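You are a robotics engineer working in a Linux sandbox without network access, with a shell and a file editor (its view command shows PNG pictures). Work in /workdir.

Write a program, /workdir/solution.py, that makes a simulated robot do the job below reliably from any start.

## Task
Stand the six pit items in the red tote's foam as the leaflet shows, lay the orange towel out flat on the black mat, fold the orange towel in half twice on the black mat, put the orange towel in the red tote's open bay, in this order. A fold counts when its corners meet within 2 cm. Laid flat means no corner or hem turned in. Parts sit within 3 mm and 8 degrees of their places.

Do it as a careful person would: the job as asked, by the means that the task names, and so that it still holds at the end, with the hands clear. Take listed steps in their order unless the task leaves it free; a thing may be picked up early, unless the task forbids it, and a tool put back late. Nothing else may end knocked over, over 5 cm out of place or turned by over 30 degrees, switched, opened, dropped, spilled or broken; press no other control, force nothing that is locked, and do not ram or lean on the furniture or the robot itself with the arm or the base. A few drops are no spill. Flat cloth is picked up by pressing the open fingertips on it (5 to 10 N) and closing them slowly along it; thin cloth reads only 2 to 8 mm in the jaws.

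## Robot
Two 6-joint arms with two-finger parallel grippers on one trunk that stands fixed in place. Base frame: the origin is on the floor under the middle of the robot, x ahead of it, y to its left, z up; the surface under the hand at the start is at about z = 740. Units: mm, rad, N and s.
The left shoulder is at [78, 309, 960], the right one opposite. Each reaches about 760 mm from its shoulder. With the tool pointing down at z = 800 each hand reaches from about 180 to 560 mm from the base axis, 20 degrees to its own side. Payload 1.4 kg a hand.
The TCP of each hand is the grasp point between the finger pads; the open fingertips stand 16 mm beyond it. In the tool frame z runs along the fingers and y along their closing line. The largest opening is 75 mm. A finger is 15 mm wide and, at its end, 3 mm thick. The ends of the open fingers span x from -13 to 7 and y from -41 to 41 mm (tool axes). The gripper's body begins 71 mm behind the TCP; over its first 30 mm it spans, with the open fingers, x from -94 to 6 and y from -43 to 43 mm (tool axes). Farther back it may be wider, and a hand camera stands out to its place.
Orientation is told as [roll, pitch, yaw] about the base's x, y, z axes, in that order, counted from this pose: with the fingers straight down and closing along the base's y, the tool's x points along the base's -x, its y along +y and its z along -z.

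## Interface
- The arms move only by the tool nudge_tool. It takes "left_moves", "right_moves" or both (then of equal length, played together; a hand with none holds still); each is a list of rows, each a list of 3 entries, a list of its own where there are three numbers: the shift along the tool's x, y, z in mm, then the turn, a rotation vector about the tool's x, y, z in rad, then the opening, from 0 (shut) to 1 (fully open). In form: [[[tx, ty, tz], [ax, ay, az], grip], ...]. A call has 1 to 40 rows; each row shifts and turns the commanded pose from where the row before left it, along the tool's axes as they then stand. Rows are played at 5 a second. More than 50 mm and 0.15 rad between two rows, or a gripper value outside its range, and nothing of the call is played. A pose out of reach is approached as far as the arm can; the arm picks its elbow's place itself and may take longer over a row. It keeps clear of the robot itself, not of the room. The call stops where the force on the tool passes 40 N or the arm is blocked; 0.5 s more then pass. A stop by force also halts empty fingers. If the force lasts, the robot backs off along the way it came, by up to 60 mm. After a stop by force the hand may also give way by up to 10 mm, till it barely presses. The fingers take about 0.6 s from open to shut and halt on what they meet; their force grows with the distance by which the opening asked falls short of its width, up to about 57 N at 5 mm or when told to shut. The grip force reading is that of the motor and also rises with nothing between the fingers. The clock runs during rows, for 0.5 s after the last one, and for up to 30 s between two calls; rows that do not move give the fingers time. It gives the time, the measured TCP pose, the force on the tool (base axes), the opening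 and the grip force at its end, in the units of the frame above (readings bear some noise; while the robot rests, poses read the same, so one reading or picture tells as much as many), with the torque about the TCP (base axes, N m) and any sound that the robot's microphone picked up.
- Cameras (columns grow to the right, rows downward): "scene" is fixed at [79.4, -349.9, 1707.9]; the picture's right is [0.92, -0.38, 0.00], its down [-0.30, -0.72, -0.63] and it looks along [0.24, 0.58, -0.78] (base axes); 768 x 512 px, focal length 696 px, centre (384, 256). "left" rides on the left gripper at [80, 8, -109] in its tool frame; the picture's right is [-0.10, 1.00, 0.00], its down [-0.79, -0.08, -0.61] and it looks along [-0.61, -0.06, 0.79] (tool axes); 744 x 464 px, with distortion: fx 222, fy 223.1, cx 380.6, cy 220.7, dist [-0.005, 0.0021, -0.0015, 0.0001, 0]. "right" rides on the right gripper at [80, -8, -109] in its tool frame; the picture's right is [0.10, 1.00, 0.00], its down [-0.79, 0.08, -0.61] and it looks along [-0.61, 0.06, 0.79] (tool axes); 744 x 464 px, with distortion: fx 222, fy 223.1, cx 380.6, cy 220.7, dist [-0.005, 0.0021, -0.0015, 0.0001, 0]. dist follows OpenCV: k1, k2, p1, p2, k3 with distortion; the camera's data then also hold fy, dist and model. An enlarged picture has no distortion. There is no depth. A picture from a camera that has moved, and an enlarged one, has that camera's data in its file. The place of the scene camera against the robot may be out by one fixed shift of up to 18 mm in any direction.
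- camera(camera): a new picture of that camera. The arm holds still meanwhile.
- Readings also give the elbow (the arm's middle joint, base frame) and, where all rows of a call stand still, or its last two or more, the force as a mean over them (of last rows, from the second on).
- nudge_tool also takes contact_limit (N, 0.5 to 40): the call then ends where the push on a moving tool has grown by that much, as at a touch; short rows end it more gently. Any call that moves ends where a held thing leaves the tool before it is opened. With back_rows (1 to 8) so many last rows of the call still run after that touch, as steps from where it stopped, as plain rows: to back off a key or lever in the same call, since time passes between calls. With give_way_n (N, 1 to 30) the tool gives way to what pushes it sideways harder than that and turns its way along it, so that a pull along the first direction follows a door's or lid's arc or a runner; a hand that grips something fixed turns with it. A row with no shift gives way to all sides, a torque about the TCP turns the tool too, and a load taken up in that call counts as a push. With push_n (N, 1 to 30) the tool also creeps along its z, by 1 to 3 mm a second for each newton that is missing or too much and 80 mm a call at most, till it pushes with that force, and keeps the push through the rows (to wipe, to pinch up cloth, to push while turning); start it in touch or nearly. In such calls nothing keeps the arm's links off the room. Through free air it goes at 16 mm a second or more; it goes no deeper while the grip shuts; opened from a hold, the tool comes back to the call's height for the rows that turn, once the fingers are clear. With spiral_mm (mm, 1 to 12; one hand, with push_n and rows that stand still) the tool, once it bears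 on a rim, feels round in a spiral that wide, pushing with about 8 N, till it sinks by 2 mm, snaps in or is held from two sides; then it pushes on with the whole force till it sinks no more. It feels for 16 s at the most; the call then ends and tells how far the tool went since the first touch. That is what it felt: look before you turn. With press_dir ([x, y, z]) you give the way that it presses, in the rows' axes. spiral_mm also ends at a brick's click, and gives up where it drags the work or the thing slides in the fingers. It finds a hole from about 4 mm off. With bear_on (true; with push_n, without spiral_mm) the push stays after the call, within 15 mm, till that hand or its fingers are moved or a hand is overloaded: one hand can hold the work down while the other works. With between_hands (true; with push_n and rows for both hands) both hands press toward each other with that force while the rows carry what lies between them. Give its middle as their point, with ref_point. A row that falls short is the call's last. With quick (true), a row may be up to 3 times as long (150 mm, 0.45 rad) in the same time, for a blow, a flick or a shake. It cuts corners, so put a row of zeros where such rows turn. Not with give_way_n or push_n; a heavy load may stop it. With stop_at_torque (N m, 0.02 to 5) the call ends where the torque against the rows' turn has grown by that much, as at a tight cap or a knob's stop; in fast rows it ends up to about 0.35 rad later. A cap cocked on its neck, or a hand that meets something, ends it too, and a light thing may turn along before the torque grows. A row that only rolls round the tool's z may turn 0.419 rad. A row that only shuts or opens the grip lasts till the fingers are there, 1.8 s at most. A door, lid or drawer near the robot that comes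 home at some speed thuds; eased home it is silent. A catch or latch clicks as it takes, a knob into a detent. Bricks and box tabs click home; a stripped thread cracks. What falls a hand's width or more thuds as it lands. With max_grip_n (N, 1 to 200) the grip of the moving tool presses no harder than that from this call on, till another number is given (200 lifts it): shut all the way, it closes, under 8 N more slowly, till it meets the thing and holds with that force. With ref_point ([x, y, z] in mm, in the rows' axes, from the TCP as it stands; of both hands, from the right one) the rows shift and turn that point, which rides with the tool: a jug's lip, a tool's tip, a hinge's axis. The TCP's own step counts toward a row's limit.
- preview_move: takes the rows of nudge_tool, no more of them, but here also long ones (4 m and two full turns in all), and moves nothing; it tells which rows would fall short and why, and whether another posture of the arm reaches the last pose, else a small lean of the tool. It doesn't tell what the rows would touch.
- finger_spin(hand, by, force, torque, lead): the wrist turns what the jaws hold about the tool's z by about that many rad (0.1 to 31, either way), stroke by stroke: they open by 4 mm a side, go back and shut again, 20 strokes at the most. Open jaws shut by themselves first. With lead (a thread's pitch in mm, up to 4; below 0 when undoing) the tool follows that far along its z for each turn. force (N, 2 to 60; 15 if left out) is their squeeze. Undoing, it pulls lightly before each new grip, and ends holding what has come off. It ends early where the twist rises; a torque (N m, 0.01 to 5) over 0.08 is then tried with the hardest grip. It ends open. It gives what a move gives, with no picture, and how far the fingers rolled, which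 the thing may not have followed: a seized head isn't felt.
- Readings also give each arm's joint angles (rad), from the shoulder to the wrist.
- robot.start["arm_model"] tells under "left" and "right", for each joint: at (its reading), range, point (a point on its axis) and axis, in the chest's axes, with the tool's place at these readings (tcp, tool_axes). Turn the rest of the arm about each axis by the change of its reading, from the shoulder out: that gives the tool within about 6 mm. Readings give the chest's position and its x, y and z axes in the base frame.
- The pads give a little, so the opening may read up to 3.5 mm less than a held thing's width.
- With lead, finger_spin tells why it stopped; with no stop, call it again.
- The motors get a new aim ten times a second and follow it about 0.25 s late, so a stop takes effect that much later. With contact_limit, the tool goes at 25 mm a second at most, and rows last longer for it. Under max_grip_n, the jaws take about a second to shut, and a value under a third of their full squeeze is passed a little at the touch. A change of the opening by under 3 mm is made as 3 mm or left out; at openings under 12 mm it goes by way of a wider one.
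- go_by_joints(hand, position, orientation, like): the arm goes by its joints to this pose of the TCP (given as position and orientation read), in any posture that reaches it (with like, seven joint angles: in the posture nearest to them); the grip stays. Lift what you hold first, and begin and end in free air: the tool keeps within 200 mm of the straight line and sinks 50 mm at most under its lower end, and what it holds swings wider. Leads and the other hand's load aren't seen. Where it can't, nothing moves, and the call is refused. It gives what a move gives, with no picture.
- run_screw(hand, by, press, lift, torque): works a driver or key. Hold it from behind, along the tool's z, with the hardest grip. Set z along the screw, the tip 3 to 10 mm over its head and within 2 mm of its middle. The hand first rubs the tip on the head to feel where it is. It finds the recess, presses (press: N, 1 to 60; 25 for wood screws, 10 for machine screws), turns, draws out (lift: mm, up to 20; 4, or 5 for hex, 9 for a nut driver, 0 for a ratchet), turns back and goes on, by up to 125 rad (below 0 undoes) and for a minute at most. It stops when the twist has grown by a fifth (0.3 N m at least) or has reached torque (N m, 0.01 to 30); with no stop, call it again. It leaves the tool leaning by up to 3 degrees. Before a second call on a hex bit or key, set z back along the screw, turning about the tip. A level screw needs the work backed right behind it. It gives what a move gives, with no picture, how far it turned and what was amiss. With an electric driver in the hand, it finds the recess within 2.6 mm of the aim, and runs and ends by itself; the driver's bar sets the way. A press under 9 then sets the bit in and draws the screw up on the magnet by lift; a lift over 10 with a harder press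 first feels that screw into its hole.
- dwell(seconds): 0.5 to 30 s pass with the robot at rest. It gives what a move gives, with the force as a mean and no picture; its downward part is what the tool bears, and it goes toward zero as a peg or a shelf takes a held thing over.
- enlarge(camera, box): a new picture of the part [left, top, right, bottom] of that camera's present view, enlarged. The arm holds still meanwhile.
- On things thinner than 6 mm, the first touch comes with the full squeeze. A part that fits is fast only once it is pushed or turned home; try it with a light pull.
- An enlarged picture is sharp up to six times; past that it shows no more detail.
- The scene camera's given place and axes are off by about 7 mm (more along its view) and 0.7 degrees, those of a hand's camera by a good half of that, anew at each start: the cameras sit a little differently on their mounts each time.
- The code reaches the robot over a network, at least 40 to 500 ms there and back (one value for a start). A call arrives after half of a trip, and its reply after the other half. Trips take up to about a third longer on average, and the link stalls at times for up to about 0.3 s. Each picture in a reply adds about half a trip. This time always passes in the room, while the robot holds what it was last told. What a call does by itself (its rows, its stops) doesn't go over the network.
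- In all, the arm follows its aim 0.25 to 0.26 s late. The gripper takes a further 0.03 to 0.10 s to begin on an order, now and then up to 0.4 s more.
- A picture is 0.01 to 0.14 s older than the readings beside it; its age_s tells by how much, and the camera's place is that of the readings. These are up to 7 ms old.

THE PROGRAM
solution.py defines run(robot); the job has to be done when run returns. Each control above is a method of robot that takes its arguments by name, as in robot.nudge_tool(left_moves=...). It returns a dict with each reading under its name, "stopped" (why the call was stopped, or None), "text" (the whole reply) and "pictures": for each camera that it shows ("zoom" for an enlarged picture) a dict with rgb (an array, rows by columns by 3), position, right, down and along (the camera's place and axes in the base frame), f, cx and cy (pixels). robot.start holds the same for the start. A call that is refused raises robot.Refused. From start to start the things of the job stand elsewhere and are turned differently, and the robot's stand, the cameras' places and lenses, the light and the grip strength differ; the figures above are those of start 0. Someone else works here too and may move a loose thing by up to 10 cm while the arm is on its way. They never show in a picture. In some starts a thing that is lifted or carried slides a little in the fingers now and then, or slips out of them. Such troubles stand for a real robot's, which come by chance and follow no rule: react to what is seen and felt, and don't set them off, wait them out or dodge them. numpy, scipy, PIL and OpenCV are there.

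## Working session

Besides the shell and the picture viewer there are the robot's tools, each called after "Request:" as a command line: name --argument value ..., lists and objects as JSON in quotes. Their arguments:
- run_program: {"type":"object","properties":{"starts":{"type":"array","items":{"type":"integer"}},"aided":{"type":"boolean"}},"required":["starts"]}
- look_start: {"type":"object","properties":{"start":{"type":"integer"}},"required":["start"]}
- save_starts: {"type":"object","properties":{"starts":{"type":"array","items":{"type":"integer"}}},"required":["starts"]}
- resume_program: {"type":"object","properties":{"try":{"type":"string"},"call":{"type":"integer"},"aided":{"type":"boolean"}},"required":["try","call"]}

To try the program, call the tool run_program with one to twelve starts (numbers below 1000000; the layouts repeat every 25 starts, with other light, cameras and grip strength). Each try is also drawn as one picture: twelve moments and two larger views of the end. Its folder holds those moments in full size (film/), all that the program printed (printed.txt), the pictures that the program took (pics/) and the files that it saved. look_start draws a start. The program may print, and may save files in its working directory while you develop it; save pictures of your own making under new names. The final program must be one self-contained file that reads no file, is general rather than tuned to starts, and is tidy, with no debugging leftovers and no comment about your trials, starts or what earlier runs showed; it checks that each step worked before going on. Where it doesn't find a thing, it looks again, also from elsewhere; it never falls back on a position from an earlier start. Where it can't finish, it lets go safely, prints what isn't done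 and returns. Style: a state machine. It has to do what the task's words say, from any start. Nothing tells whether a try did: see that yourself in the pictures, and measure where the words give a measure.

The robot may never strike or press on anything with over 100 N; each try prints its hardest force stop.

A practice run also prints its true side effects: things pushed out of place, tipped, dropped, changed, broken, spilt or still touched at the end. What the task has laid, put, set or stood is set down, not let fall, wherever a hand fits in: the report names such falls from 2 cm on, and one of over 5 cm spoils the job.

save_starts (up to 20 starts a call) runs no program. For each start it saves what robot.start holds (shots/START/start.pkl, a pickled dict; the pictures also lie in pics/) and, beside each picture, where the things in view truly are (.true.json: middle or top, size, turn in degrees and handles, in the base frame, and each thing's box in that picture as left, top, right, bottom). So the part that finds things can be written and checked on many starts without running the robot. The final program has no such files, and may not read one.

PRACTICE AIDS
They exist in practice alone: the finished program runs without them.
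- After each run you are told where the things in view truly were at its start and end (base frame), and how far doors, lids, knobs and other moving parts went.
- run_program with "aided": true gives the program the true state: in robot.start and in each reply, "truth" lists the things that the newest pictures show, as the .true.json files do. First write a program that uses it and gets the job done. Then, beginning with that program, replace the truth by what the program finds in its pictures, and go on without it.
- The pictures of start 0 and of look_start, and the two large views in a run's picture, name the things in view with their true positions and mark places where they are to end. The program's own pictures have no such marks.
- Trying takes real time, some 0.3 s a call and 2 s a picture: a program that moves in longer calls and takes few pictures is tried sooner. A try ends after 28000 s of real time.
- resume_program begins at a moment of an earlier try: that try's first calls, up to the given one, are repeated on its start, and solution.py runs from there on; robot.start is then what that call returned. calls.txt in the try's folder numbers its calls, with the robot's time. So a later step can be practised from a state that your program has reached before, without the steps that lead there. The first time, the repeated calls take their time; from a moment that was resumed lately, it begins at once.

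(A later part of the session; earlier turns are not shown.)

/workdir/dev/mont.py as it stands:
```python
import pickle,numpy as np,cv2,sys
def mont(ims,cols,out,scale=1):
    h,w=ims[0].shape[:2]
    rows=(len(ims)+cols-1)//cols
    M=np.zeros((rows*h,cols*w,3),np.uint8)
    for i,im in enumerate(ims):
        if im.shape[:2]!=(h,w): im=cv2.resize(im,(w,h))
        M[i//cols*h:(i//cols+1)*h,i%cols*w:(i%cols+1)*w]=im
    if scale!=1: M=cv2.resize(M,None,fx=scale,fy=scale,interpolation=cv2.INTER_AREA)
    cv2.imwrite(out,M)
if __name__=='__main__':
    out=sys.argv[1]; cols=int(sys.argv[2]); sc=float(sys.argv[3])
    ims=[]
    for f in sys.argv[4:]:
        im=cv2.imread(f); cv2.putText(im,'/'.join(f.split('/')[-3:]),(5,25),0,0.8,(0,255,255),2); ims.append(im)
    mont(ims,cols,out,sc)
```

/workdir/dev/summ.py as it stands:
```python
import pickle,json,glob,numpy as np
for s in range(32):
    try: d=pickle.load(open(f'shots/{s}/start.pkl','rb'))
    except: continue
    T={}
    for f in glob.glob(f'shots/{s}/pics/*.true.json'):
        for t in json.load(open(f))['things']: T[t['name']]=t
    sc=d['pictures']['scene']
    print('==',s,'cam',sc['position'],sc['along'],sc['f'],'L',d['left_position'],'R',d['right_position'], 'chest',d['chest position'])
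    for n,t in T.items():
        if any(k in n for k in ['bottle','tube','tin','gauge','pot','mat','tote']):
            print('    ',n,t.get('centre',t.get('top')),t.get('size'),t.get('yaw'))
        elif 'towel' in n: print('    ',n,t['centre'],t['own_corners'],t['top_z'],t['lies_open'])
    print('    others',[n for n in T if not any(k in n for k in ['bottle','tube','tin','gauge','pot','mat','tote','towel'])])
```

View /workdir/pics/m2.jpg

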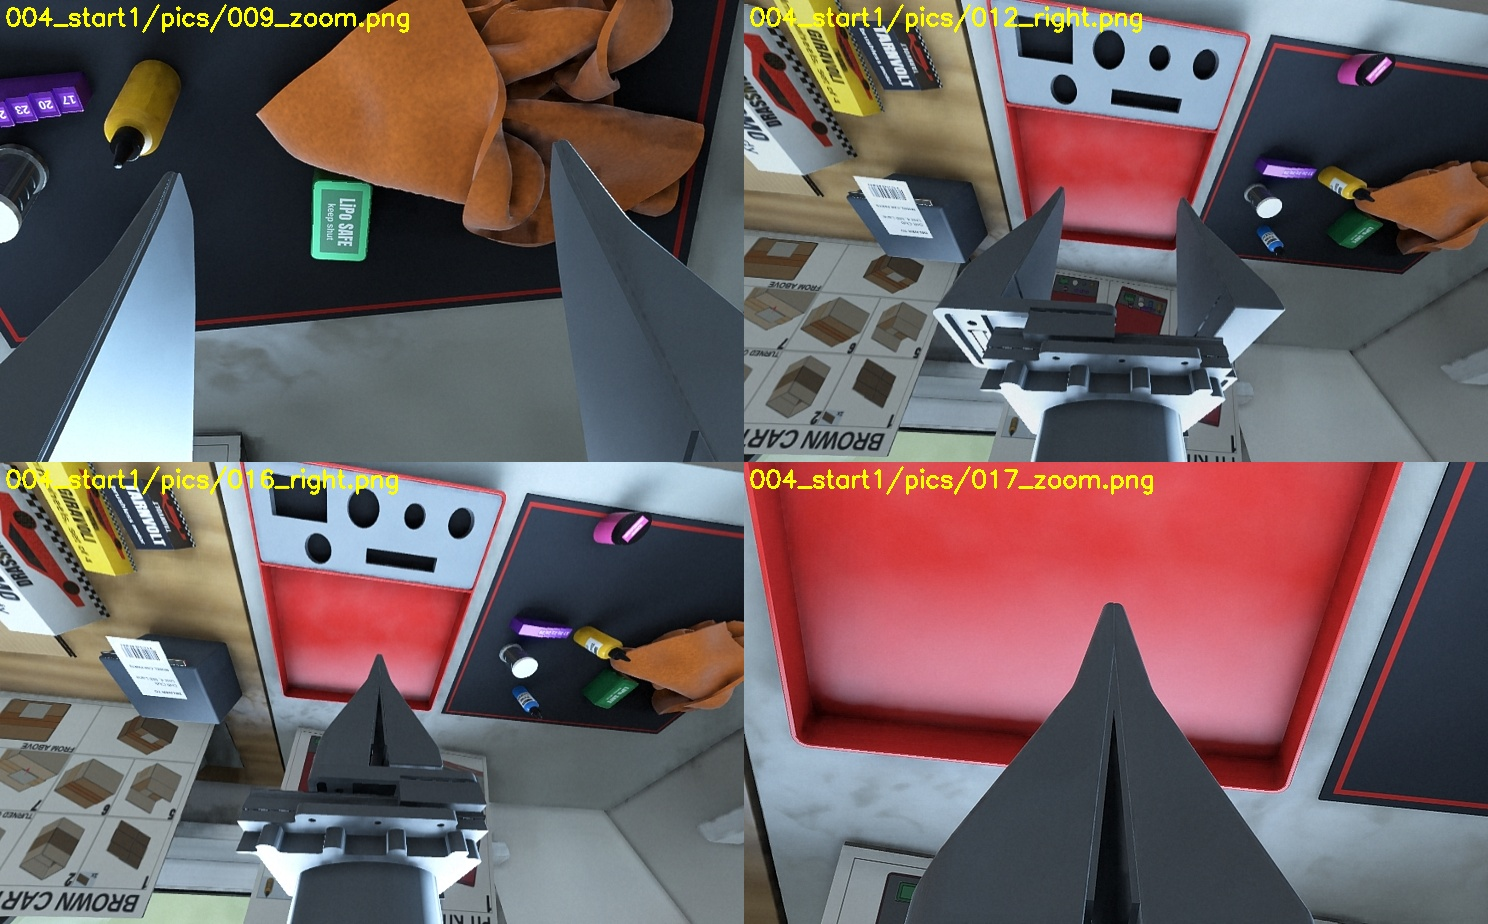

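```bash
cd /workdir; mkdir -p src
cat > dev/kin0.py <<'E'
import numpy as np
from scipy.spatial.transform import Rotation as Rot
def rv(v): return Rot.from_rotvec(v).as_matrix()
def Rz(a): c,s=np.cos(a),np.sin(a); return np.array([[c,-s,0],[s,c,0],[0,0,1.]])
def Ry(a): c,s=np.cos(a),np.sin(a); return np.array([[c,0,s],[0,1,0],[-s,0,c]])
def Rx(a): c,s=np.cos(a),np.sin(a); return np.array([[1,0,0],[0,c,-s],[0,s,c]])
DOWN=np.diag([-1.,1,-1])
SIDE={'left':1,'right':-1}
def fk(hand,q):
    s=SIDE[hand]
    R=Rz(-s*q[0]); p=np.array([60,300.*s,960])+R@[20,0,0]
    R=R@Ry(q[1]); p=p+R@[0,0,264]
    R=R@Ry(q[2]); p=p+R@[-60,0,245]
    R=R@Ry(q[3]); p=p+R@[0,0,74.]
    R=R@Rx(-s*(q[4]-np.pi/2))@Rz(-s*q[5]); p=p+R@[44.,0,166.3]
    return p,R
if __name__=='__main__':
    import pickle
    for s in range(8):
        d=pickle.load(open(f'shots/{s}/start.pkl','rb'))
        for h in SIDE:
            m=d['arm_model'][h]; q=np.delete(m['at'],2)
            p,R=fk(h,q); print(h,(R.T@(p-m['tcp']-[0,0,960])).round(2),Rot.from_matrix(R@np.array(m['tool_axes'])).as_rotvec().round(4))
            c=d['pictures'][h]; R=Rot.from_euler('xyz',d[h+'_orientation']).as_matrix()@DOWN
            print('   ',(R.T@(c['position']-d[h+'_position'])).round(1),(R.T@np.c_[c['right'],c['down'],c['along']]).T.round(3).ravel(),c['f'],c['fy'],c['cx'],c['cy'],c['dist'])
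E
python3 dev/kin0.py
```

```text
left [-0.    0.01 -0.01] [ 0.0001 -0.     -0.    ]
    [  80.9    7.7 -109.7] [-0.099  0.995  0.    -0.785 -0.078 -0.614 -0.611 -0.061  0.789] 222.0 223.1 380.6 220.7 [-0.005   0.0021 -0.0015  0.0001  0.    ]
right [-0.03  0.02  0.02] [-0.      0.0001  0.0001]
    [  78.7   -7.1 -109.2] [ 0.096  0.995 -0.001 -0.785  0.075 -0.614 -0.611  0.059  0.789] 222.0 223.1 380.6 220.7 [-0.005   0.0021 -0.0015  0.0001  0.    ]
left [ 0.05 -0.03 -0.02] [-0.0001  0.      0.0001]
    [  80.2    8.6 -109.8] [-0.097  0.995 -0.001 -0.787 -0.077 -0.613 -0.61  -0.058  0.79 ] 222.0 223.1 380.6 220.7 [-0.005   0.0021 -0.0015  0.0001  0.    ]
right [ 0.02 -0.05 -0.01] [-0.0001 -0.0001 -0.    ]
    [  79.3   -8.8 -109.3] [ 0.098  0.995 -0.    -0.786  0.077 -0.613 -0.61   0.06   0.79 ] 222.0 223.1 380.6 220.7 [-0.005   0.0021 -0.0015  0.0001  0.    ]
left [ 0.03 -0.01  0.06] [-0.      0.0001  0.0001]
    [  79.2    8.  -110. ] [-0.094  0.996  0.    -0.788 -0.075 -0.611 -0.608 -0.058  0.791] 222.0 223.1 380.6 220.7 [-0.005   0.0021 -0.0015  0.0001  0.    ]
right [ 0.01  0.03 -0.06] [-0.     -0.0001  0.    ]
    [  81.3   -8.7 -109.3] [ 0.1    0.995  0.001 -0.788  0.079 -0.611 -0.608  0.06   0.792] 222.0 223.1 380.6 220.7 [-0.005   0.0021 -0.0015  0.0001  0.    ]
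left [ 0.05  0.02 -0.02] [-0. -0.  0.]
    [  81.     7.6 -109.4] [-0.097  0.995 -0.002 -0.787 -0.078 -0.612 -0.609 -0.058  0.791] 222.0 223.1 380.6 220.7 [-0.005   0.0021 -0.0015  0.0001  0.    ]
right [ 0.02 -0.02  0.  ] [-0.      0.      0.0001]
    [  79.3   -6.7 -109.2] [ 0.098  0.995 -0.    -0.787  0.078 -0.613 -0.61   0.061  0.79 ] 222.0 223.1 380.6 220.7 [-0.005   0.0021 -0.0015  0.0001  0.    ]
left [ 0.06 -0.    0.01] [0.0001 0.0002 0.0001]
    [  80.3    8.7 -109.6] [-0.099  0.995  0.002 -0.788 -0.077 -0.611 -0.608 -0.062  0.791] 222.0 223.1 380.6 220.7 [-0.005   0.0021 -0.0015  0.0001  0.    ]
right [ 0.01 -0.05 -0.  ] [0. 0. 0.]
    [  79.5   -8.9 -109.2] [ 0.097  0.995  0.001 -0.788  0.077 -0.611 -0.608  0.058  0.792] 222.0 223.1 380.6 220.7 [-0.005   0.0021 -0.0015  0.0001  0.    ]
left [-0.02  0.05 -0.05] [ 0.     -0.0001  0.0001]
    [  79.6    8.5 -109.9] [-0.097  0.995 -0.003 -0.787 -0.079 -0.612 -0.61  -0.057  0.791] 222.0 223.1 380.6 220.7 [-0.005   0.0021 -0.0015  0.0001  0.    ]
right [ 0.06  0.06 -0.04] [0.     0.     0.0001]
    [  80.8   -9.2 -109.1] [ 0.099  0.995 -0.003 -0.786  0.076 -0.614 -0.611  0.063  0.789] 222.0 223.1 380.6 220.7 [-0.005   0.0021 -0.0015  0.0001  0.    ]
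left [ 0.03  0.01 -0.02] [ 0.0002  0.     -0.    ]
    [  79.8    8.8 -109.8] [-0.099  0.995 -0.002 -0.788 -0.08  -0.611 -0.608 -0.059  0.792] 222.0 223.1 380.6 220.7 [-0.005   0.0021 -0.0015  0.0001  0.    ]
right [0.03 0.   0.01] [-0.     -0.      0.0001]
    [  79.7   -9.3 -109. ] [ 0.097  0.995 -0.003 -0.787  0.075 -0.612 -0.609  0.062  0.791] 222.0 223.1 380.6 220.7 [-0.005   0.0021 -0.0015  0.0001  0.    ]
left [-0.03 -0.01 -0.  ] [ 0.     -0.0001 -0.    ]
    [  80.9    8.6 -110. ] [-0.096  0.995  0.    -0.787 -0.076 -0.612 -0.61  -0.059  0.79 ] 222.0 223.1 380.6 220.7 [-0.005   0.0021 -0.0015  0.0001  0.    ]
right [ 0.04 -0.01 -0.03] [ 0.0001 -0.     -0.0001]
    [  78.5   -8.8 -109.1] [ 0.098  0.995 -0.    -0.787  0.077 -0.613 -0.61   0.06   0.79 ] 222.0 223.1 380.6 220.7 [-0.005   0.0021 -0.0015  0.0001  0.    ]
```

```bash
cd /workdir; python3 - <<'E'
import pickle,numpy as np,cv2,sys
sys.path.insert(0,'dev')
from mont import mont
from kin0 import *
ims=[];S=set();M={'left':[],'right':[]}
for s in range(32):
    d=pickle.load(open(f'shots/{s}/start.pkl','rb'))
    for h in('left','right'):
        c=d['pictures'][h]; S.add((c['f'],c['fy'],c['cx'],c['cy'],tuple(c['dist']),c['rgb'].shape))
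        p,R=fk(h,np.delete(d[h+'_joint angles'],2))
        M[h].append(np.r_[R.T@(c['position']-d[h+'_position']),(R.T@np.c_[c['right'],c['down'],c['along']]).T.ravel()])
    S.add((tuple(d['pictures']['scene'].keys()),d['pictures']['scene']['rgb'].shape))
    if s<16:
        im=d['pictures']['left']['rgb'][170:250,290:470,::-1]
        im=cv2.resize(im,None,fx=2.5,fy=2.5,interpolation=cv2.INTER_CUBIC)
        cv2.drawMarker(im,(int((328-290)*2.5),int((201-170)*2.5)),(0,255,0),0,10)
        cv2.drawMarker(im,(int((436-290)*2.5),int((191-170)*2.5)),(0,255,0),0,10)
        ims.append(im)
print(S); mont(ims,4,'pics/m1.jpg')
for h in M: print(np.mean(M[h],0).round(4),np.std(M[h],0).round(4))
E
```

```text
{(222.0, 223.1, 380.6, 220.7, (np.float64(-0.005), np.float64(0.0021), np.float64(-0.0015), np.float64(0.0001), np.float64(0.0)), (464, 744, 3)), (('position', 'right', 'down', 'along', 'f', 'cx', 'cy', 'age_s', 'rgb'), (512, 768, 3))}
[ 8.019230e+01  7.830000e+00 -1.098133e+02 -9.730000e-02  9.953000e-01
 -0.000000e+00 -7.869000e-01 -7.690000e-02 -6.123000e-01 -6.094000e-01
 -5.950000e-02  7.906000e-01] [6.253e-01 6.467e-01 2.243e-01 1.100e-03 1.000e-04 1.200e-03 9.000e-04
 1.000e-03 1.100e-03 1.200e-03 1.200e-03 9.000e-04]
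[ 8.00633e+01 -7.69320e+00 -1.09169e+02  9.72000e-02  9.95300e-01
 -0.00000e+00 -7.87100e-01  7.69000e-02 -6.12100e-01 -6.09200e-01
  5.95000e-02  7.90800e-01] [1.2727e+00 1.0497e+00 4.5340e-01 1.1000e-03 1.0000e-04 1.2000e-03
 1.0000e-03 1.1000e-03 1.3000e-03 1.3000e-03 1.2000e-03 1.0000e-03]
```

View /workdir/pics/m1.jpg

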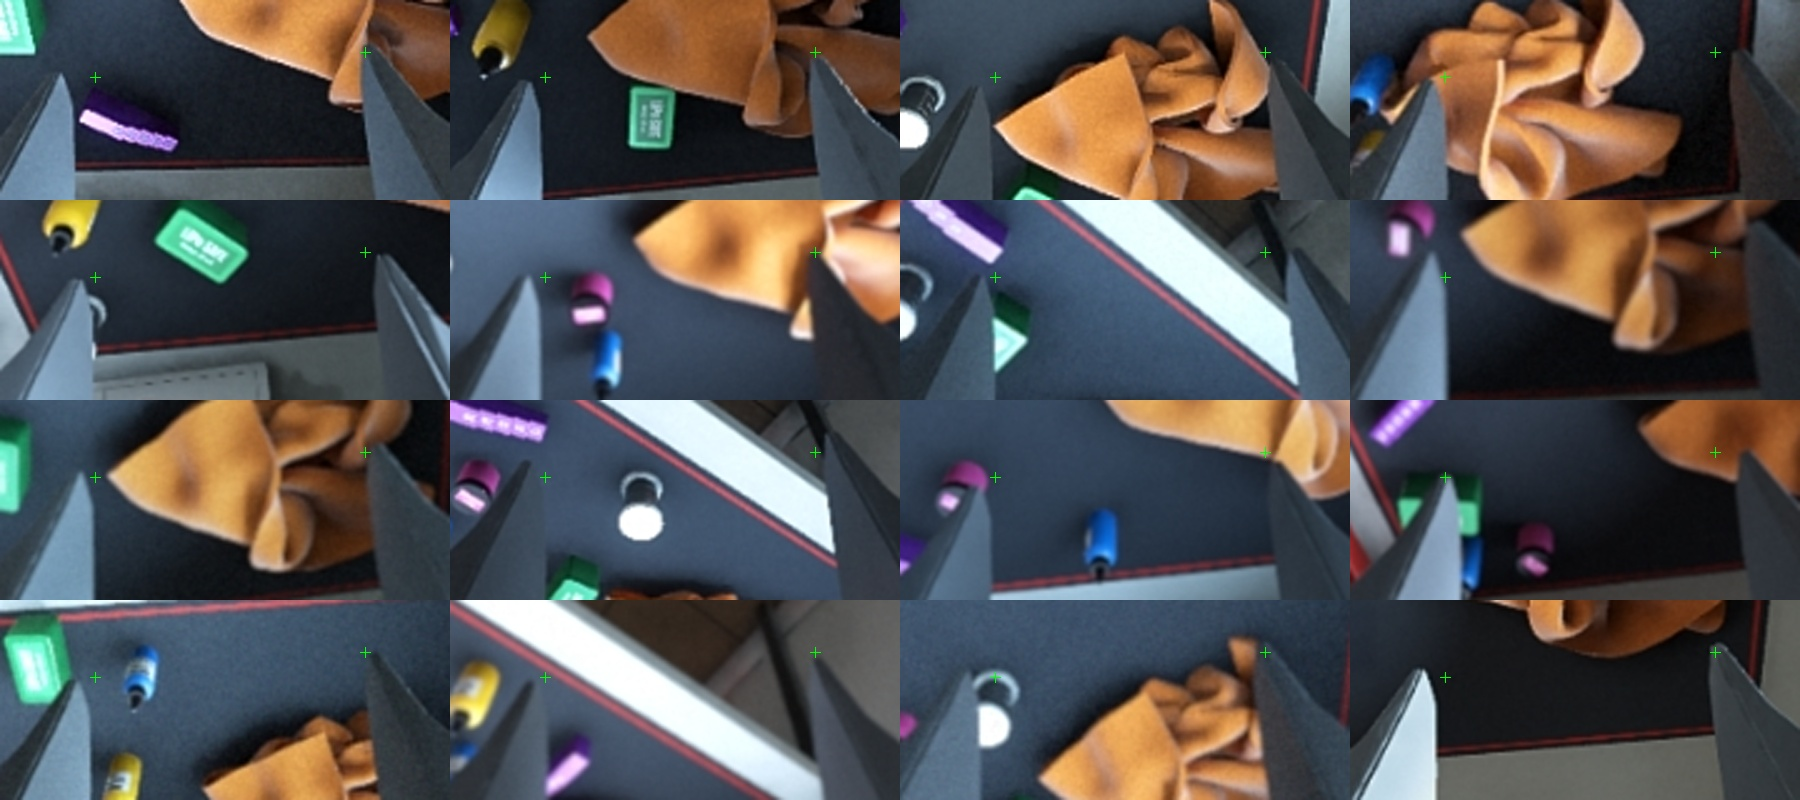

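```bash
cd /workdir; cat > dev/base.py <<'E'
import numpy as np, pickle, sys, os, time
sys.path.insert(0,'/workdir/dev')
from kin0 import *
def logR(R): return Rot.from_matrix(R).as_rotvec()
def ori(az,tilt=0,roll=0):
    return Rz(np.radians(az))@Ry(-np.radians(tilt))@DOWN@Rz(np.radians(roll))
class Bot:
    def __init__(s,robot):
        s.r=robot; s.st=dict(robot.start); s.g={'left':1,'right':1}; s.log=[]; s.n=0
        s.cmd={h:s.pose(h) for h in SIDE}
    def call(s,name,**k):
        t=time.time(); r=getattr(s.r,name)(**k); s.st.update(r); s.n+=1
        s.log.append((name,k,r,dict(s.st,pictures=None),time.time()-t)); return r
    def pose(s,h): return np.array(s.st[h+'_position']),Rot.from_euler('xyz',s.st[h+'_orientation']).as_matrix()@DOWN
    def rows(s,h,p,R,n):
        p0,R0=s.cmd[h]; w=logR(R0.T@R)/n; d=(np.array(p)-p0)/n; out=[]
        for i in range(n): out.append([((R0@rv(w*i)).T@d).tolist(),w.tolist(),s.g[h]])
        return out
    def move(s,h,p,R=None,step=35,**k):
        p0,R0=s.cmd[h]; R=R0 if R is None else R; p=np.array(p,float)
        n=int(max(1,np.ceil(np.linalg.norm(p-p0)/step),np.ceil(np.linalg.norm(logR(R0.T@R))/.13)))
        r=s.call('nudge_tool',**{h+'_moves':s.rows(h,p,R,n)},**k); s.cmd[h]=(p,R)
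        pm,Rm=s.pose(h); print(s.n,h,p.round(1),'err',(pm-p).round(1),np.degrees(logR(Rm@R.T)).round(1),'F',r[h+'_wrist_force'],'w',r[h+'_gripper_width'],r['stopped'],'t',r['time_s'],'real %.1f'%s.log[-1][-1])
        if r['stopped']: s.cmd[h]=s.pose(h); print(r['text'].split('time_s')[0])
        return r
    def save(s): pickle.dump(s.log,open('log.pkl','wb'))
E
cat > solution.py <<'E'
import sys; sys.path.insert(0,'/workdir/dev')
from base import *
def run(robot):
    print(os.getcwd(), os.cpu_count())
    b=Bot(robot); rng=np.random.default_rng(0)
    b.move('left',[230,420,1000],ori(30))
    b.move('right',[350,-230,900],ori(0))
    for i in range(6): b.move('right',b.cmd['right'][0]+[0.5,0,0])
    for i in range(6): b.move('right',b.cmd['right'][0]+[0,1,0])
    for i in range(6): b.move('right',b.cmd['right'][0]+[0,0,1])
    for i in range(3): b.move('right',b.cmd['right'][0])
    b.move('right',[420,-230,830],ori(0)); b.call('camera',camera='right'); b.call('enlarge',camera='right',box=[260,160,500,310])
    b.move('right',[400,-230,850],ori(0,-15)); b.call('camera',camera='right'); b.call('enlarge',camera='right',box=[190,0,560,230])
    for i in range(24):
        p=np.array([rng.uniform(280,450),rng.uniform(-300,60),rng.uniform(890,1020)])
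        az=np.degrees(np.arctan2(p[1]+300,p[0]-60))
        b.move('right',p,ori(az+rng.uniform(-25,25),rng.uniform(12,35),rng.uniform(-80,80)))
        b.call('camera',camera='right')
    b.move('right',[230,-420,1000],ori(-30))
    b.call('camera',camera='scene')
    for i in range(24):
        p=np.array([rng.uniform(280,450),rng.uniform(-60,300),rng.uniform(900,1020)])
        az=np.degrees(np.arctan2(p[1]-300,p[0]-60))
        b.move('left',p,ori(az+rng.uniform(-25,25),rng.uniform(12,35),rng.uniform(-80,80)))
        b.call('camera',camera='left')
    b.save()
E
```

```text
(no output)
```

Request:
run_program --starts '[1,26]' --aided true

```text
start 1: the program ran to its end; ended at 139 s after 127 calls; force stops 0; side effects: none; picture: runs/005_start1/film.png
truly, at the start (base frame, mm): yellow oil bottle middle [413.0, 93.0, 781.0], turned 48.0 degrees; blue cleaner bottle middle [525.0, 49.0, 778.0], turned -31.0 degrees; clear wheel tube middle [455.0, 0.0, 766.0], turned -134.0 degrees; green battery tin middle [492.0, 180.0, 759.0], turned -11.0 degrees; purple step gauge middle [408.0, 18.0, 756.0], turned -91.0 degrees; pink grease pot middle [289.0, 36.0, 759.0], turned -20.0 degrees; orange towel middle [433.0, 266.0, 767.0], its own corners [[349.0, 308.0, 745.0], [451.0, 195.0, 745.0], [368.0, 248.0, 761.0], [529.0, 362.0, 749.0]], 22% lying open; black mat top [435.0, 160.0, 742.0], turned -90.0 degrees; red tote's open bay top [471.0, -230.0, 744.0], turned -90.0 degrees; red tote middle [425.0, -230.0, 754.0], turned -90.0 degrees
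truly, at the end (base frame, mm): yellow oil bottle middle [413.0, 93.0, 781.0], turned 48.0 degrees; blue cleaner bottle middle [525.0, 49.0, 778.0], turned -31.0 degrees; clear wheel tube middle [455.0, 0.0, 766.0], turned -134.0 degrees; green battery tin middle [492.0, 180.0, 759.0], turned -11.0 degrees; purple step gauge middle [408.0, 18.0, 756.0], turned -91.0 degrees; pink grease pot middle [289.0, 36.0, 759.0], turned -20.0 degrees; orange towel middle [433.0, 266.0, 767.0], its own corners [[349.0, 308.0, 745.0], [451.0, 195.0, 745.0], [368.0, 248.0, 761.0], [529.0, 362.0, 749.0]], 22% lying open; black mat top [435.0, 160.0, 742.0], turned -90.0 degrees; red tote's open bay top [471.0, -230.0, 744.0], turned -90.0 degrees; red tote middle [425.0, -230.0, 754.0], turned -90.0 degrees; black motor box middle [340.0, -470.0, 758.0], turned 7.0 degrees; yellow wheel box middle [348.0, -545.0, 755.0], turned -4.0 degrees
truly, parts that move: second window handle turns from 0 (shut) to 90 (open) degrees: 0 at the start, 0 to 0 on the way, 0 at the end; brown carton left bottom flap turns from 90 (shut) to 0 (open) degrees: 0 at the start, 0 to 0 on the way, 0 at the end
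rr [-2.2  0.3  5.8] [-0.6 -1.7 -0.2] F [-1.1, 1.0, 0.7] w 75.0 None t 86.7 real 0.7
86 left [363.1 291.5 993.1] err [ 0.8 -0.4 -2.7] [-0.1  0.7  0.3] F [4.7, -1.7, 2.4] w 75.0 None t 89.4 real 1.1
88 left [429.8 123.9 941.3] err [-2.6  2.3  0.9] [ 0.1  0.1 -0.1] F [-3.5, 2.0, -0.2] w 75.0 None t 93.3 real 1.5
90 left [429.6 232.4 980.1] err [ 0.7 -1.4 -1.4] [0.1 0.5 0. ] F [2.4, -2.9, 1.6] w 75.0 None t 96.2 real 1.1
92 left [426.3  29.  916.9] err [2.7 2.3 4.3] [ 0.  -0.6  0.2] F [-3.2, 2.6, 0.2] w 75.0 None t 98.7 real 0.9
94 left [347.2 267.7 967.4] err [ 3.4  0.3 -0.1] [-0.3 -0.   0. ] F [3.8, -1.7, 1.4] w 75.0 None t 101.0 real 0.9
96 left [ 369.   -28.  1017.8] err [1.2 9.2 1.3] [-0.7 -0.7  2.3] F [-0.3, 1.6, -0.1] w 75.0 None t 103.9 real 1.1
98 left [446.3 152.4 938.4] err [-5.7  9.5 -6. ] [0.2 0.2 1.4] F [5.8, -1.5, 1.9] w 75.0 None t 107.4 real 1.4
100 left [ 378.2  156.8 1015.5] err [-3.2  6.7 -4.4] [-1.  -0.2  2.2] F [3.0, 0.1, -0.6] w 75.0 None t 110.7 real 1.2
102 left [310.1  79.7 907.5] err [-2.6  5.  -0.2] [-0.5 -0.3  1.5] F [1.0, -1.5, 1.0] w 75.0 None t 113.4 real 1.1
104 left [ 428.5  110.  1009.5] err [-7.1  7.9 -7.9] [0.2 0.7 1.2] F [-3.4, 1.5, -3.2] w 75.0 None t 115.9 real 1.0
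106 left [ 292.5  -34.7 1004.3] err [-0.   7.1 -2.4] [-0.8 -0.4  2.2] F [-2.6, 3.7, -1.8] w 75.0 None t 117.8 real 0.8
108 left [394.5  54.5 985.3] err [-4.9  6.6 -7.8] [0.2 0.7 1.9] F [3.6, -3.0, 2.1] w 75.0 None t 121.0 real 1.3
110 left [295.8 148.4 923.7] err [-5.4  2.9 -3.9] [-0.4  0.7  2.1] F [2.3, -2.5, 1.0] w 75.0 None t 122.7 real 0.6
112 left [311.1 286.7 996.1] err [-11.3   5.   -8. ] [0.1 0.1 1.4] F [0.8, -0.7, -0.9] w 75.0 None t 125.4 real 1.0
114 left [391.4 268.9 907.8] err [-13.3   6.3  -3.2] [-0.2  0.3  1.2] F [-3.0, -0.2, 0.1] w 75.0 None t 127.7 real 0.9
116 left [449.  221.2 958.3] err [-10.1  12.2  -6.2] [0.3 0.1 1.7] F [-3.2, 1.4, -0.3] w 75.0 None t 129.0 real 0.5
118 left [400.4 224.1 995.9] err [-7.2 10.  -9.1] [-0.2  0.6  2.3] F [2.1, 0.0, 0.2] w 75.0 None t 130.5 real 0.6
120 left [341.6  90.3 965. ] err [-5.1  8.2 -4.1] [ 0.2 -0.6  1.8] F [-2.1, 1.7, -1.2] w 75.0 None t 132.2 real 0.6
122 left [406.5 246.7 916.7] err [-9.4  6.  -6.3] [-0.5  0.2  1.8] F [2.9, -0.6, 0.2] w 75.0 None t 135.8 real 1.4
124 left [ 423.4   92.7 1017.6] err [-5.8 12.  -1.9] [-0.3 -0.6  1.8] F [-4.1, 4.6, -2.3] w 75.0 None t 137.7 real 0.8
126 left [ 435.4  111.4 1003.7] err [-6.3  8.8 -2.5] [-0.2 -0.6  2.2] F [-6.3, 2.2, -3.2] w 75.0 None t 138.8 real 0.5

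start 26: the program ran to its end; ended at 147 s after 127 calls; force stops 0; side effects: none; picture: runs/005_start26/film.png
truly, at the start (base frame, mm): yellow oil bottle middle [413.0, 93.0, 781.0], turned 48.0 degrees; blue cleaner bottle middle [525.0, 49.0, 778.0], turned -31.0 degrees; clear wheel tube middle [455.0, 0.0, 766.0], turned -134.0 degrees; green battery tin middle [492.0, 180.0, 759.0], turned -11.0 degrees; purple step gauge middle [408.0, 18.0, 756.0], turned -91.0 degrees; pink grease pot middle [289.0, 36.0, 759.0], turned -20.0 degrees; orange towel middle [433.0, 266.0, 767.0], its own corners [[349.0, 308.0, 745.0], [451.0, 195.0, 745.0], [368.0, 248.0, 761.0], [529.0, 362.0, 749.0]], 22% lying open; black mat top [435.0, 160.0, 742.0], turned -90.0 degrees; red tote's open bay top [471.0, -230.0, 744.0], turned -90.0 degrees; black motor box middle [340.0, -470.0, 758.0], turned 7.0 degrees; yellow wheel box middle [348.0, -545.0, 755.0], turned -4.0 degrees; shipping label middle [508.0, -505.0, 815.0], turned -90.0 degrees; red tote middle [425.0, -230.0, 754.0], turned -90.0 degrees; white shell box middle [395.0, -630.0, 774.0], turned 0.0 degrees; label feeder middle [546.0, -505.0, 777.0], turned -90.0 degrees; brown carton left bottom flap middle [345.0, -775.0, 748.0], turned to 0.0 degrees (shut 90.0, open 0.0)
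truly, at the end (base frame, mm): yellow oil bottle middle [413.0, 93.0, 781.0], turned 48.0 degrees; blue cleaner bottle middle [525.0, 49.0, 778.0], turned -31.0 degrees; clear wheel tube middle [455.0, 0.0, 766.0], turned -134.0 degrees; green battery tin middle [492.0, 180.0, 759.0], turned -11.0 degrees; purple step gauge middle [408.0, 18.0, 756.0], turned -91.0 degrees; pink grease pot middle [289.0, 36.0, 759.0], turned -20.0 degrees; orange towel middle [433.0, 266.0, 767.0], its own corners [[349.0, 308.0, 745.0], [451.0, 195.0, 745.0], [368.0, 248.0, 761.0], [529.0, 362.0, 749.0]], 22% lying open; black mat top [435.0, 160.0, 742.0], turned -90.0 degrees; red tote's open bay top [471.0, -230.0, 744.0], turned -90.0 degrees; black motor box middle [340.0, -470.0, 758.0], turned 7.0 degrees; yellow wheel box middle [348.0, -545.0, 755.0], turned -4.0 degrees; red tote middle [425.0, -230.0, 754.0], turned -90.0 degrees; white shell box middle [395.0, -630.0, 774.0], turned 0.0 degrees
truly, parts that move: brown carton left bottom flap turns from 90 (shut) to 0 (open) degrees: 0 at the start, 0 to 0 on the way, 0 at the end; second window handle turns from 0 (shut) to 90 (open) degrees: 0 at the start, 0 to 0 on the way, 0 at the end
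.1  0.8  6.3] [-0.8 -1.6 -0.3] F [-0.7, 0.6, 0.5] w 75.0 None t 92.3 real 0.7
86 left [363.1 291.5 993.1] err [-0.7 -1.7 -0.7] [-0.1  0.4  0.1] F [3.3, -0.7, 1.1] w 75.0 None t 95.1 real 1.0
88 left [429.8 123.9 941.3] err [-3.4  1.9  0.5] [ 0.   0.4 -0.3] F [-3.7, 3.8, -1.5] w 75.0 None t 99.2 real 1.5
90 left [429.6 232.4 980.1] err [-0.1 -1.9 -1.6] [-0.   0.6  0.1] F [0.5, 0.0, 1.1] w 75.0 None t 102.2 real 1.1
92 left [426.3  29.  916.9] err [2.  3.  5.4] [ 0.  -0.5 -0.1] F [-1.1, 1.0, 0.8] w 75.0 None t 104.8 real 1.0
94 left [347.2 267.7 967.4] err [ 2.4 -1.9 -1.7] [-0.4 -0.2  0.1] F [5.0, -2.1, 1.5] w 75.0 None t 107.2 real 0.9
96 left [ 369.   -28.  1017.8] err [0.1 6.9 1.8] [-0.6 -0.7  1.7] F [-2.4, 3.2, -1.2] w 75.0 None t 110.2 real 1.2
98 left [446.3 152.4 938.4] err [-4.4  6.7 -6.5] [0.1 0.3 0.9] F [5.1, -1.9, 0.6] w 75.0 None t 113.8 real 1.3
100 left [ 378.2  156.8 1015.5] err [-1.4  4.5 -4.9] [-0.6 -0.1  1.5] F [3.3, -1.8, 0.9] w 75.0 None t 117.2 real 1.3
102 left [310.1  79.7 907.5] err [-2.4  4.2  0.2] [-0.5 -0.5  1. ] F [-0.8, 1.3, -0.1] w 75.0 None t 119.9 real 1.4
104 left [ 428.5  110.  1009.5] err [ -6.8   5.6 -10.2] [0.1 1.  0.5] F [-1.8, -0.2, -2.8] w 75.0 None t 122.5 real 1.2
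106 left [ 292.5  -34.7 1004.3] err [ 1.1  5.5 -2.1] [-0.5 -0.3  1.5] F [-0.3, 1.3, -1.4] w 75.0 None t 124.6 real 1.0
108 left [394.5  54.5 985.3] err [-4.2  3.3 -7.2] [0.2 0.8 1.2] F [1.6, -2.2, 1.0] w 75.0 None t 128.0 real 1.7
110 left [295.8 148.4 923.7] err [-4.9  3.3 -4.4] [-0.2  0.4  1.7] F [2.5, -3.2, 0.8] w 75.0 None t 129.8 real 0.7
112 left [311.1 286.7 996.1] err [-7.9  2.9 -6.6] [0.1 0.  0.7] F [-0.5, -0.3, -1.8] w 75.0 None t 132.7 real 1.1
114 left [391.4 268.9 907.8] err [-10.2   3.9  -4.4] [-0.   0.1  0.6] F [-4.1, 0.0, -0.4] w 75.0 None t 135.0 real 0.9
116 left [449.  221.2 958.3] err [-9.3  9.2 -3.7] [0.3 0.1 1.1] F [-3.7, 0.9, -1.9] w 75.0 None t 136.4 real 0.5
118 left [400.4 224.1 995.9] err [-5.9  8.2 -8.5] [-0.2  0.5  1.5] F [-0.9, 0.1, -1.9] w 75.0 None t 138.0 real 0.6
120 left [341.6  90.3 965. ] err [-3.1  7.4 -3.7] [ 0.2 -0.7  1.3] F [-0.7, 1.0, -0.3] w 75.0 None t 139.8 real 0.7
122 left [406.5 246.7 916.7] err [-6.8  3.4 -5. ] [-0.4  0.4  1.2] F [3.0, -2.7, 1.0] w 75.0 None t 143.6 real 1.4
124 left [ 423.4   92.7 1017.6] err [-4.5 10.  -0.9] [-0.2 -0.8  1.5] F [-4.9, 3.6, -3.0] w 75.0 None t 145.6 real 0.8
126 left [ 435.4  111.4 1003.7] err [-4.7  6.6 -1.4] [-0.4 -0.7  1.5] F [-6.2, 2.8, -2.2] w 75.0 None t 146.9 real 0.5
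```

```bash
cd /workdir; head -36 runs/005_start1/printed.txt | cut -c1-110; ls runs/005_start1; python3 - <<'E'
import pickle,numpy as np
L=pickle.load(open('runs/005_start1/log.pkl','rb'))
for n in('camera','enlarge','nudge_tool'): print(n,np.sum([l[-1] for l in L if l[0]==n]),len([l[-1] for l in L if l[0]==n]))
E
df -h . | tail -1; du -sh runs/005_start1; ls runs/005_start1/pics | head -20 | tr '\n' ' '
```

```text
/workdir/runs/005_start1 2
1 left [ 230.  420. 1000.] err [ 0.3  1.1 -2.6] [0.2 0.4 0.1] F [-1.0, -1.4, -3.2] w 75.0 None t 2.0 real 0.8
2 right [ 350. -230.  900.] err [-0.4 -0.1  1.8] [ 0.2 -0.3  0. ] F [-2.3, -0.3, -0.3] w 75.0 None t 4.0 real 
3 right [ 350.5 -230.   900. ] err [-0.5  0.   0.8] [ 0.1 -0.3  0. ] F [1.4, 0.9, 0.7] w 75.0 None t 4.8 real 
4 right [ 351. -230.  900.] err [-1.2 -0.1  0.8] [ 0.2 -0.2  0. ] F [-3.0, 0.6, -0.7] w 75.0 None t 5.5 real 0
5 right [ 351.5 -230.   900. ] err [-1.7 -0.1  0.8] [ 0.2 -0.3  0. ] F [-1.2, 0.4, -0.2] w 75.0 None t 6.3 rea
6 right [ 352. -230.  900.] err [-2.1  0.2  0.3] [ 0.2 -0.2  0. ] F [-1.7, -0.2, 0.4] w 75.0 None t 7.1 real 0
7 right [ 352.5 -230.   900. ] err [-2.3  0.   0.3] [ 0.2 -0.2  0. ] F [-2.6, -0.7, 0.2] w 75.0 None t 7.9 rea
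8 right [ 353. -230.  900.] err [-2.7  0.   0.1] [ 0.2 -0.2  0. ] F [-2.6, 0.1, -0.8] w 75.0 None t 8.6 real 0
9 right [ 353. -229.  900.] err [-2.6 -0.5  0. ] [ 0.2 -0.2  0. ] F [-3.4, -0.5, -1.0] w 75.0 None t 9.4 real 
10 right [ 353. -228.  900.] err [-2.6 -1.2  0. ] [ 0.2 -0.2  0.1] F [-3.3, -0.9, -0.3] w 75.0 None t 10.2 rea
11 right [ 353. -227.  900.] err [-1.7 -1.5 -0.1] [ 0.2 -0.2  0.1] F [-3.2, -0.9, 0.6] w 75.0 None t 10.9 real
12 right [ 353. -226.  900.] err [-1.4 -1.7 -0.3] [ 0.2 -0.2  0. ] F [-4.5, -1.1, 0.0] w 75.0 None t 11.7 real
13 right [ 353. -225.  900.] err [-1.3 -2.   0.1] [ 0.2 -0.2  0. ] F [-2.5, -1.5, -0.3] w 75.0 None t 12.5 rea
14 right [ 353. -224.  900.] err [-1.5 -1.4 -0.1] [ 0.2 -0.2  0.1] F [-2.6, -2.0, -1.3] w 75.0 None t 13.3 rea
15 right [ 353. -224.  901.] err [-1.5 -1.5 -0.1] [ 0.2 -0.2  0.1] F [-1.8, -1.5, 0.0] w 75.0 None t 14.1 real
16 right [ 353. -224.  902.] err [-0.4 -1.5  0.3] [ 0.2 -0.3  0.1] F [-2.6, -2.5, 0.4] w 75.0 None t 14.8 real
17 right [ 353. -224.  903.] err [-1.5 -1.4 -0.2] [ 0.1 -0.1  0.1] F [-1.3, -1.1, -0.8] w 75.0 None t 15.6 rea
18 right [ 353. -224.  904.] err [-1.3 -1.4 -0.5] [0.1 0.  0.1] F [-2.2, -1.3, -2.1] w 75.0 None t 16.4 real 0
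19 right [ 353. -224.  905.] err [-1.3 -1.3 -1.5] [0.1 0.  0.1] F [-1.6, -1.1, -0.5] w 75.0 None t 17.2 real 0
20 right [ 353. -224.  906.] err [-1.9 -1.4 -1.3] [0.1 0.1 0.1] F [-1.7, -0.4, -1.5] w 75.0 None t 17.9 real 0
21 right [ 353. -224.  906.] err [-1.8 -1.4 -1.3] [0.1 0.1 0.1] F [-1.3, -0.8, -0.9] w 75.0 None t 18.9 real 0
22 right [ 353. -224.  906.] err [-1.8 -1.3 -1.3] [0.1 0.1 0.1] F [-1.7, -0.2, -1.0] w 75.0 None t 19.7 real 0
23 right [ 353. -224.  906.] err [-1.7 -1.3 -1.3] [0.1 0.1 0.1] F [-1.7, -0.7, 0.0] w 75.0 None t 20.5 real 0.
24 right [ 420. -230.  830.] err [-3.5  0.2  1.8] [ 0.1 -0.1  0. ] F [-5.8, -0.6, 0.1] w 75.0 None t 21.6 real
27 right [ 400. -230.  850.] err [-0.5  0.1  2.3] [-0.2 -0.8 -0.1] F [-4.7, -0.2, 0.6] w 75.0 None t 23.0 real
30 right [ 388.3 -202.9  895.3] err [ 0.2 -0.3 -1.4] [0.3 0.6 0.2] F [3.4, -0.2, 0.4] w 75.0 None t 26.2 real 
32 right [383.1 -37.4 960.7] err [   3.9 -138.6  -54.3] [-57.5 -28.5 110.4] F [-2.9, -2.2, -0.4] w 75.0 None t
34 right [ 425.8 -287.9  984.9] err [-38.1 110.9 -78.2] [ 39.2  -0.8 -70. ] F [1.0, -0.2, 0.0] w 75.0 None t 2
36 right [ 331.  -147.8  893.7] err [ 68.8 -14.6  17.5] [ 30.7   4.5 -78.8] F [-2.4, -1.8, -0.9] w 75.0 None t
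38 right [ 384.6 -161.9 1019.6] err [-17.8 -98.1 -28.7] [ 30.2   5.2 -78.7] F [2.4, 1.7, -0.2] w 75.0 None t 3
40 right [ 397.  -160.   907.6] err [  0.9 -68.  -14.3] [ 30.9   5.1 -78.9] F [-2.4, 0.2, 0.7] w 75.0 None t 3
42 right [ 362.6   20.2 1011.4] err [ 173.5 -240.1   44.7] [ 31.    4.3 -78.6] F [-6.6, 0.6, -4.1] w 75.0 None
44 right [ 381.  -178.4  940.9] err [ -7.1 -49.2 -17.5] [ 30.1   4.5 -78.2] F [4.4, -0.8, 0.6] w 75.0 None t 3
46 right [ 2.943e+02 -2.000e-01  9.923e+02] err [ 214.  -153.8   65.9] [ 31.6   4.9 -78.9] F [-7.5, -3.8, -4.6
48 right [ 337.1 -245.9  948.5] err [-40.8  48.2 -22.8] [ 30.1   4.3 -78.5] F [2.7, 0.7, 2.0] w 75.0 None t 42
calls.txt
film
film.png
log.pkl
pics
printed.txt
solution.py
camera 65.62934947013855 51
enlarge 2.176020860671997 2
nudge_tool 55.072492599487305 74
/dev/vda        252G  1.7G   80G   3% /
86M	runs/005_start1
000_left.json 000_left.png 000_right.json 000_right.png 000_scene.json 000_scene.png 029_right.json 029_right.png 030_zoom.json 030_zoom.png 032_right.json 032_right.png 033_zoom.json 033_zoom.png 035_right.json 035_right.png 038_right.json 038_right.png 040_right.json 040_right.png 
```

```bash
cd /workdir; python3 dev/mont.py pics/m2.jpg 2 1 runs/005_start1/pics/{030_zoom,033_zoom}.png runs/005_start26/pics/{030_zoom,032_right}.png
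```

```text
(no output)
```

View /workdir/pics/m2.jpg

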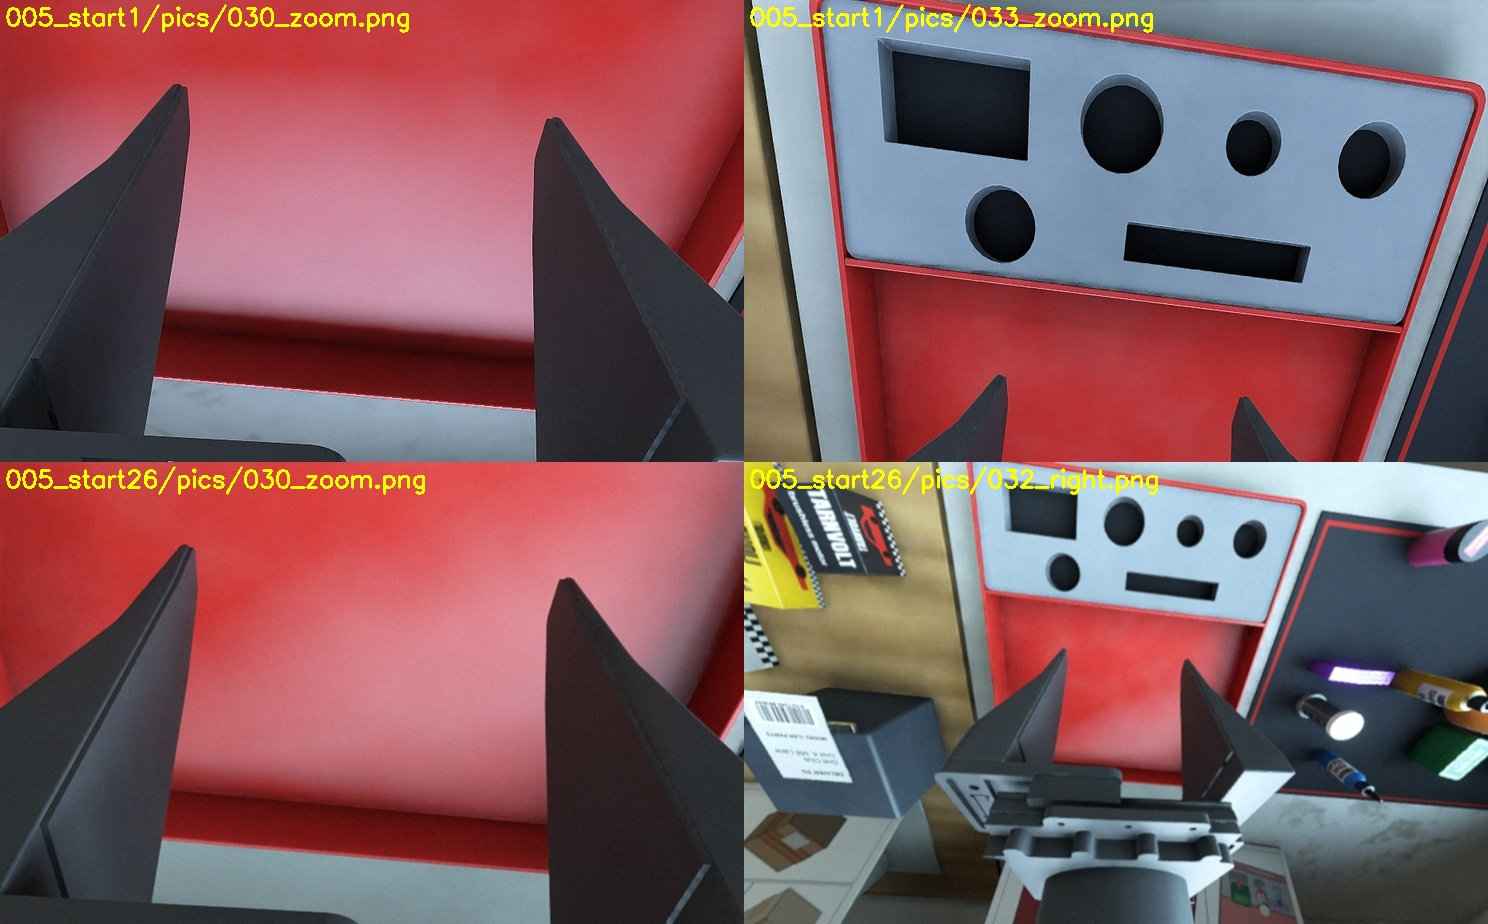

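```bash
cd /workdir; cat > dev/geo0.py <<'E'
import pickle,numpy as np,cv2
from scipy.optimize import least_squares
from kin0 import *
d=pickle.load(open('shots/17/start.pkl','rb')); c=d['pictures']['scene']
R=np.c_[c['right'],c['down'],c['along']]
def rect(z,x0,x1,y0,y1,s):
    X,Y=np.meshgrid(np.arange(x1,x0,-s),np.arange(y1,y0,-s),indexing='ij')
    P=(np.stack([X+435,Y+160,X*0+z],-1)-c['position'])@R
    return cv2.remap(c['rgb'][...,::-1].copy(),np.float32(P[...,0]/P[...,2]*c['f']+c['cx']),np.float32(P[...,1]/P[...,2]*c['f']+c['cy']),cv2.INTER_CUBIC)
cv2.imwrite('pics/a.png',rect(766,-200,-30,-560,-180,1/3))
E
python3 dev/geo0.py
```

```text
(no output)
```

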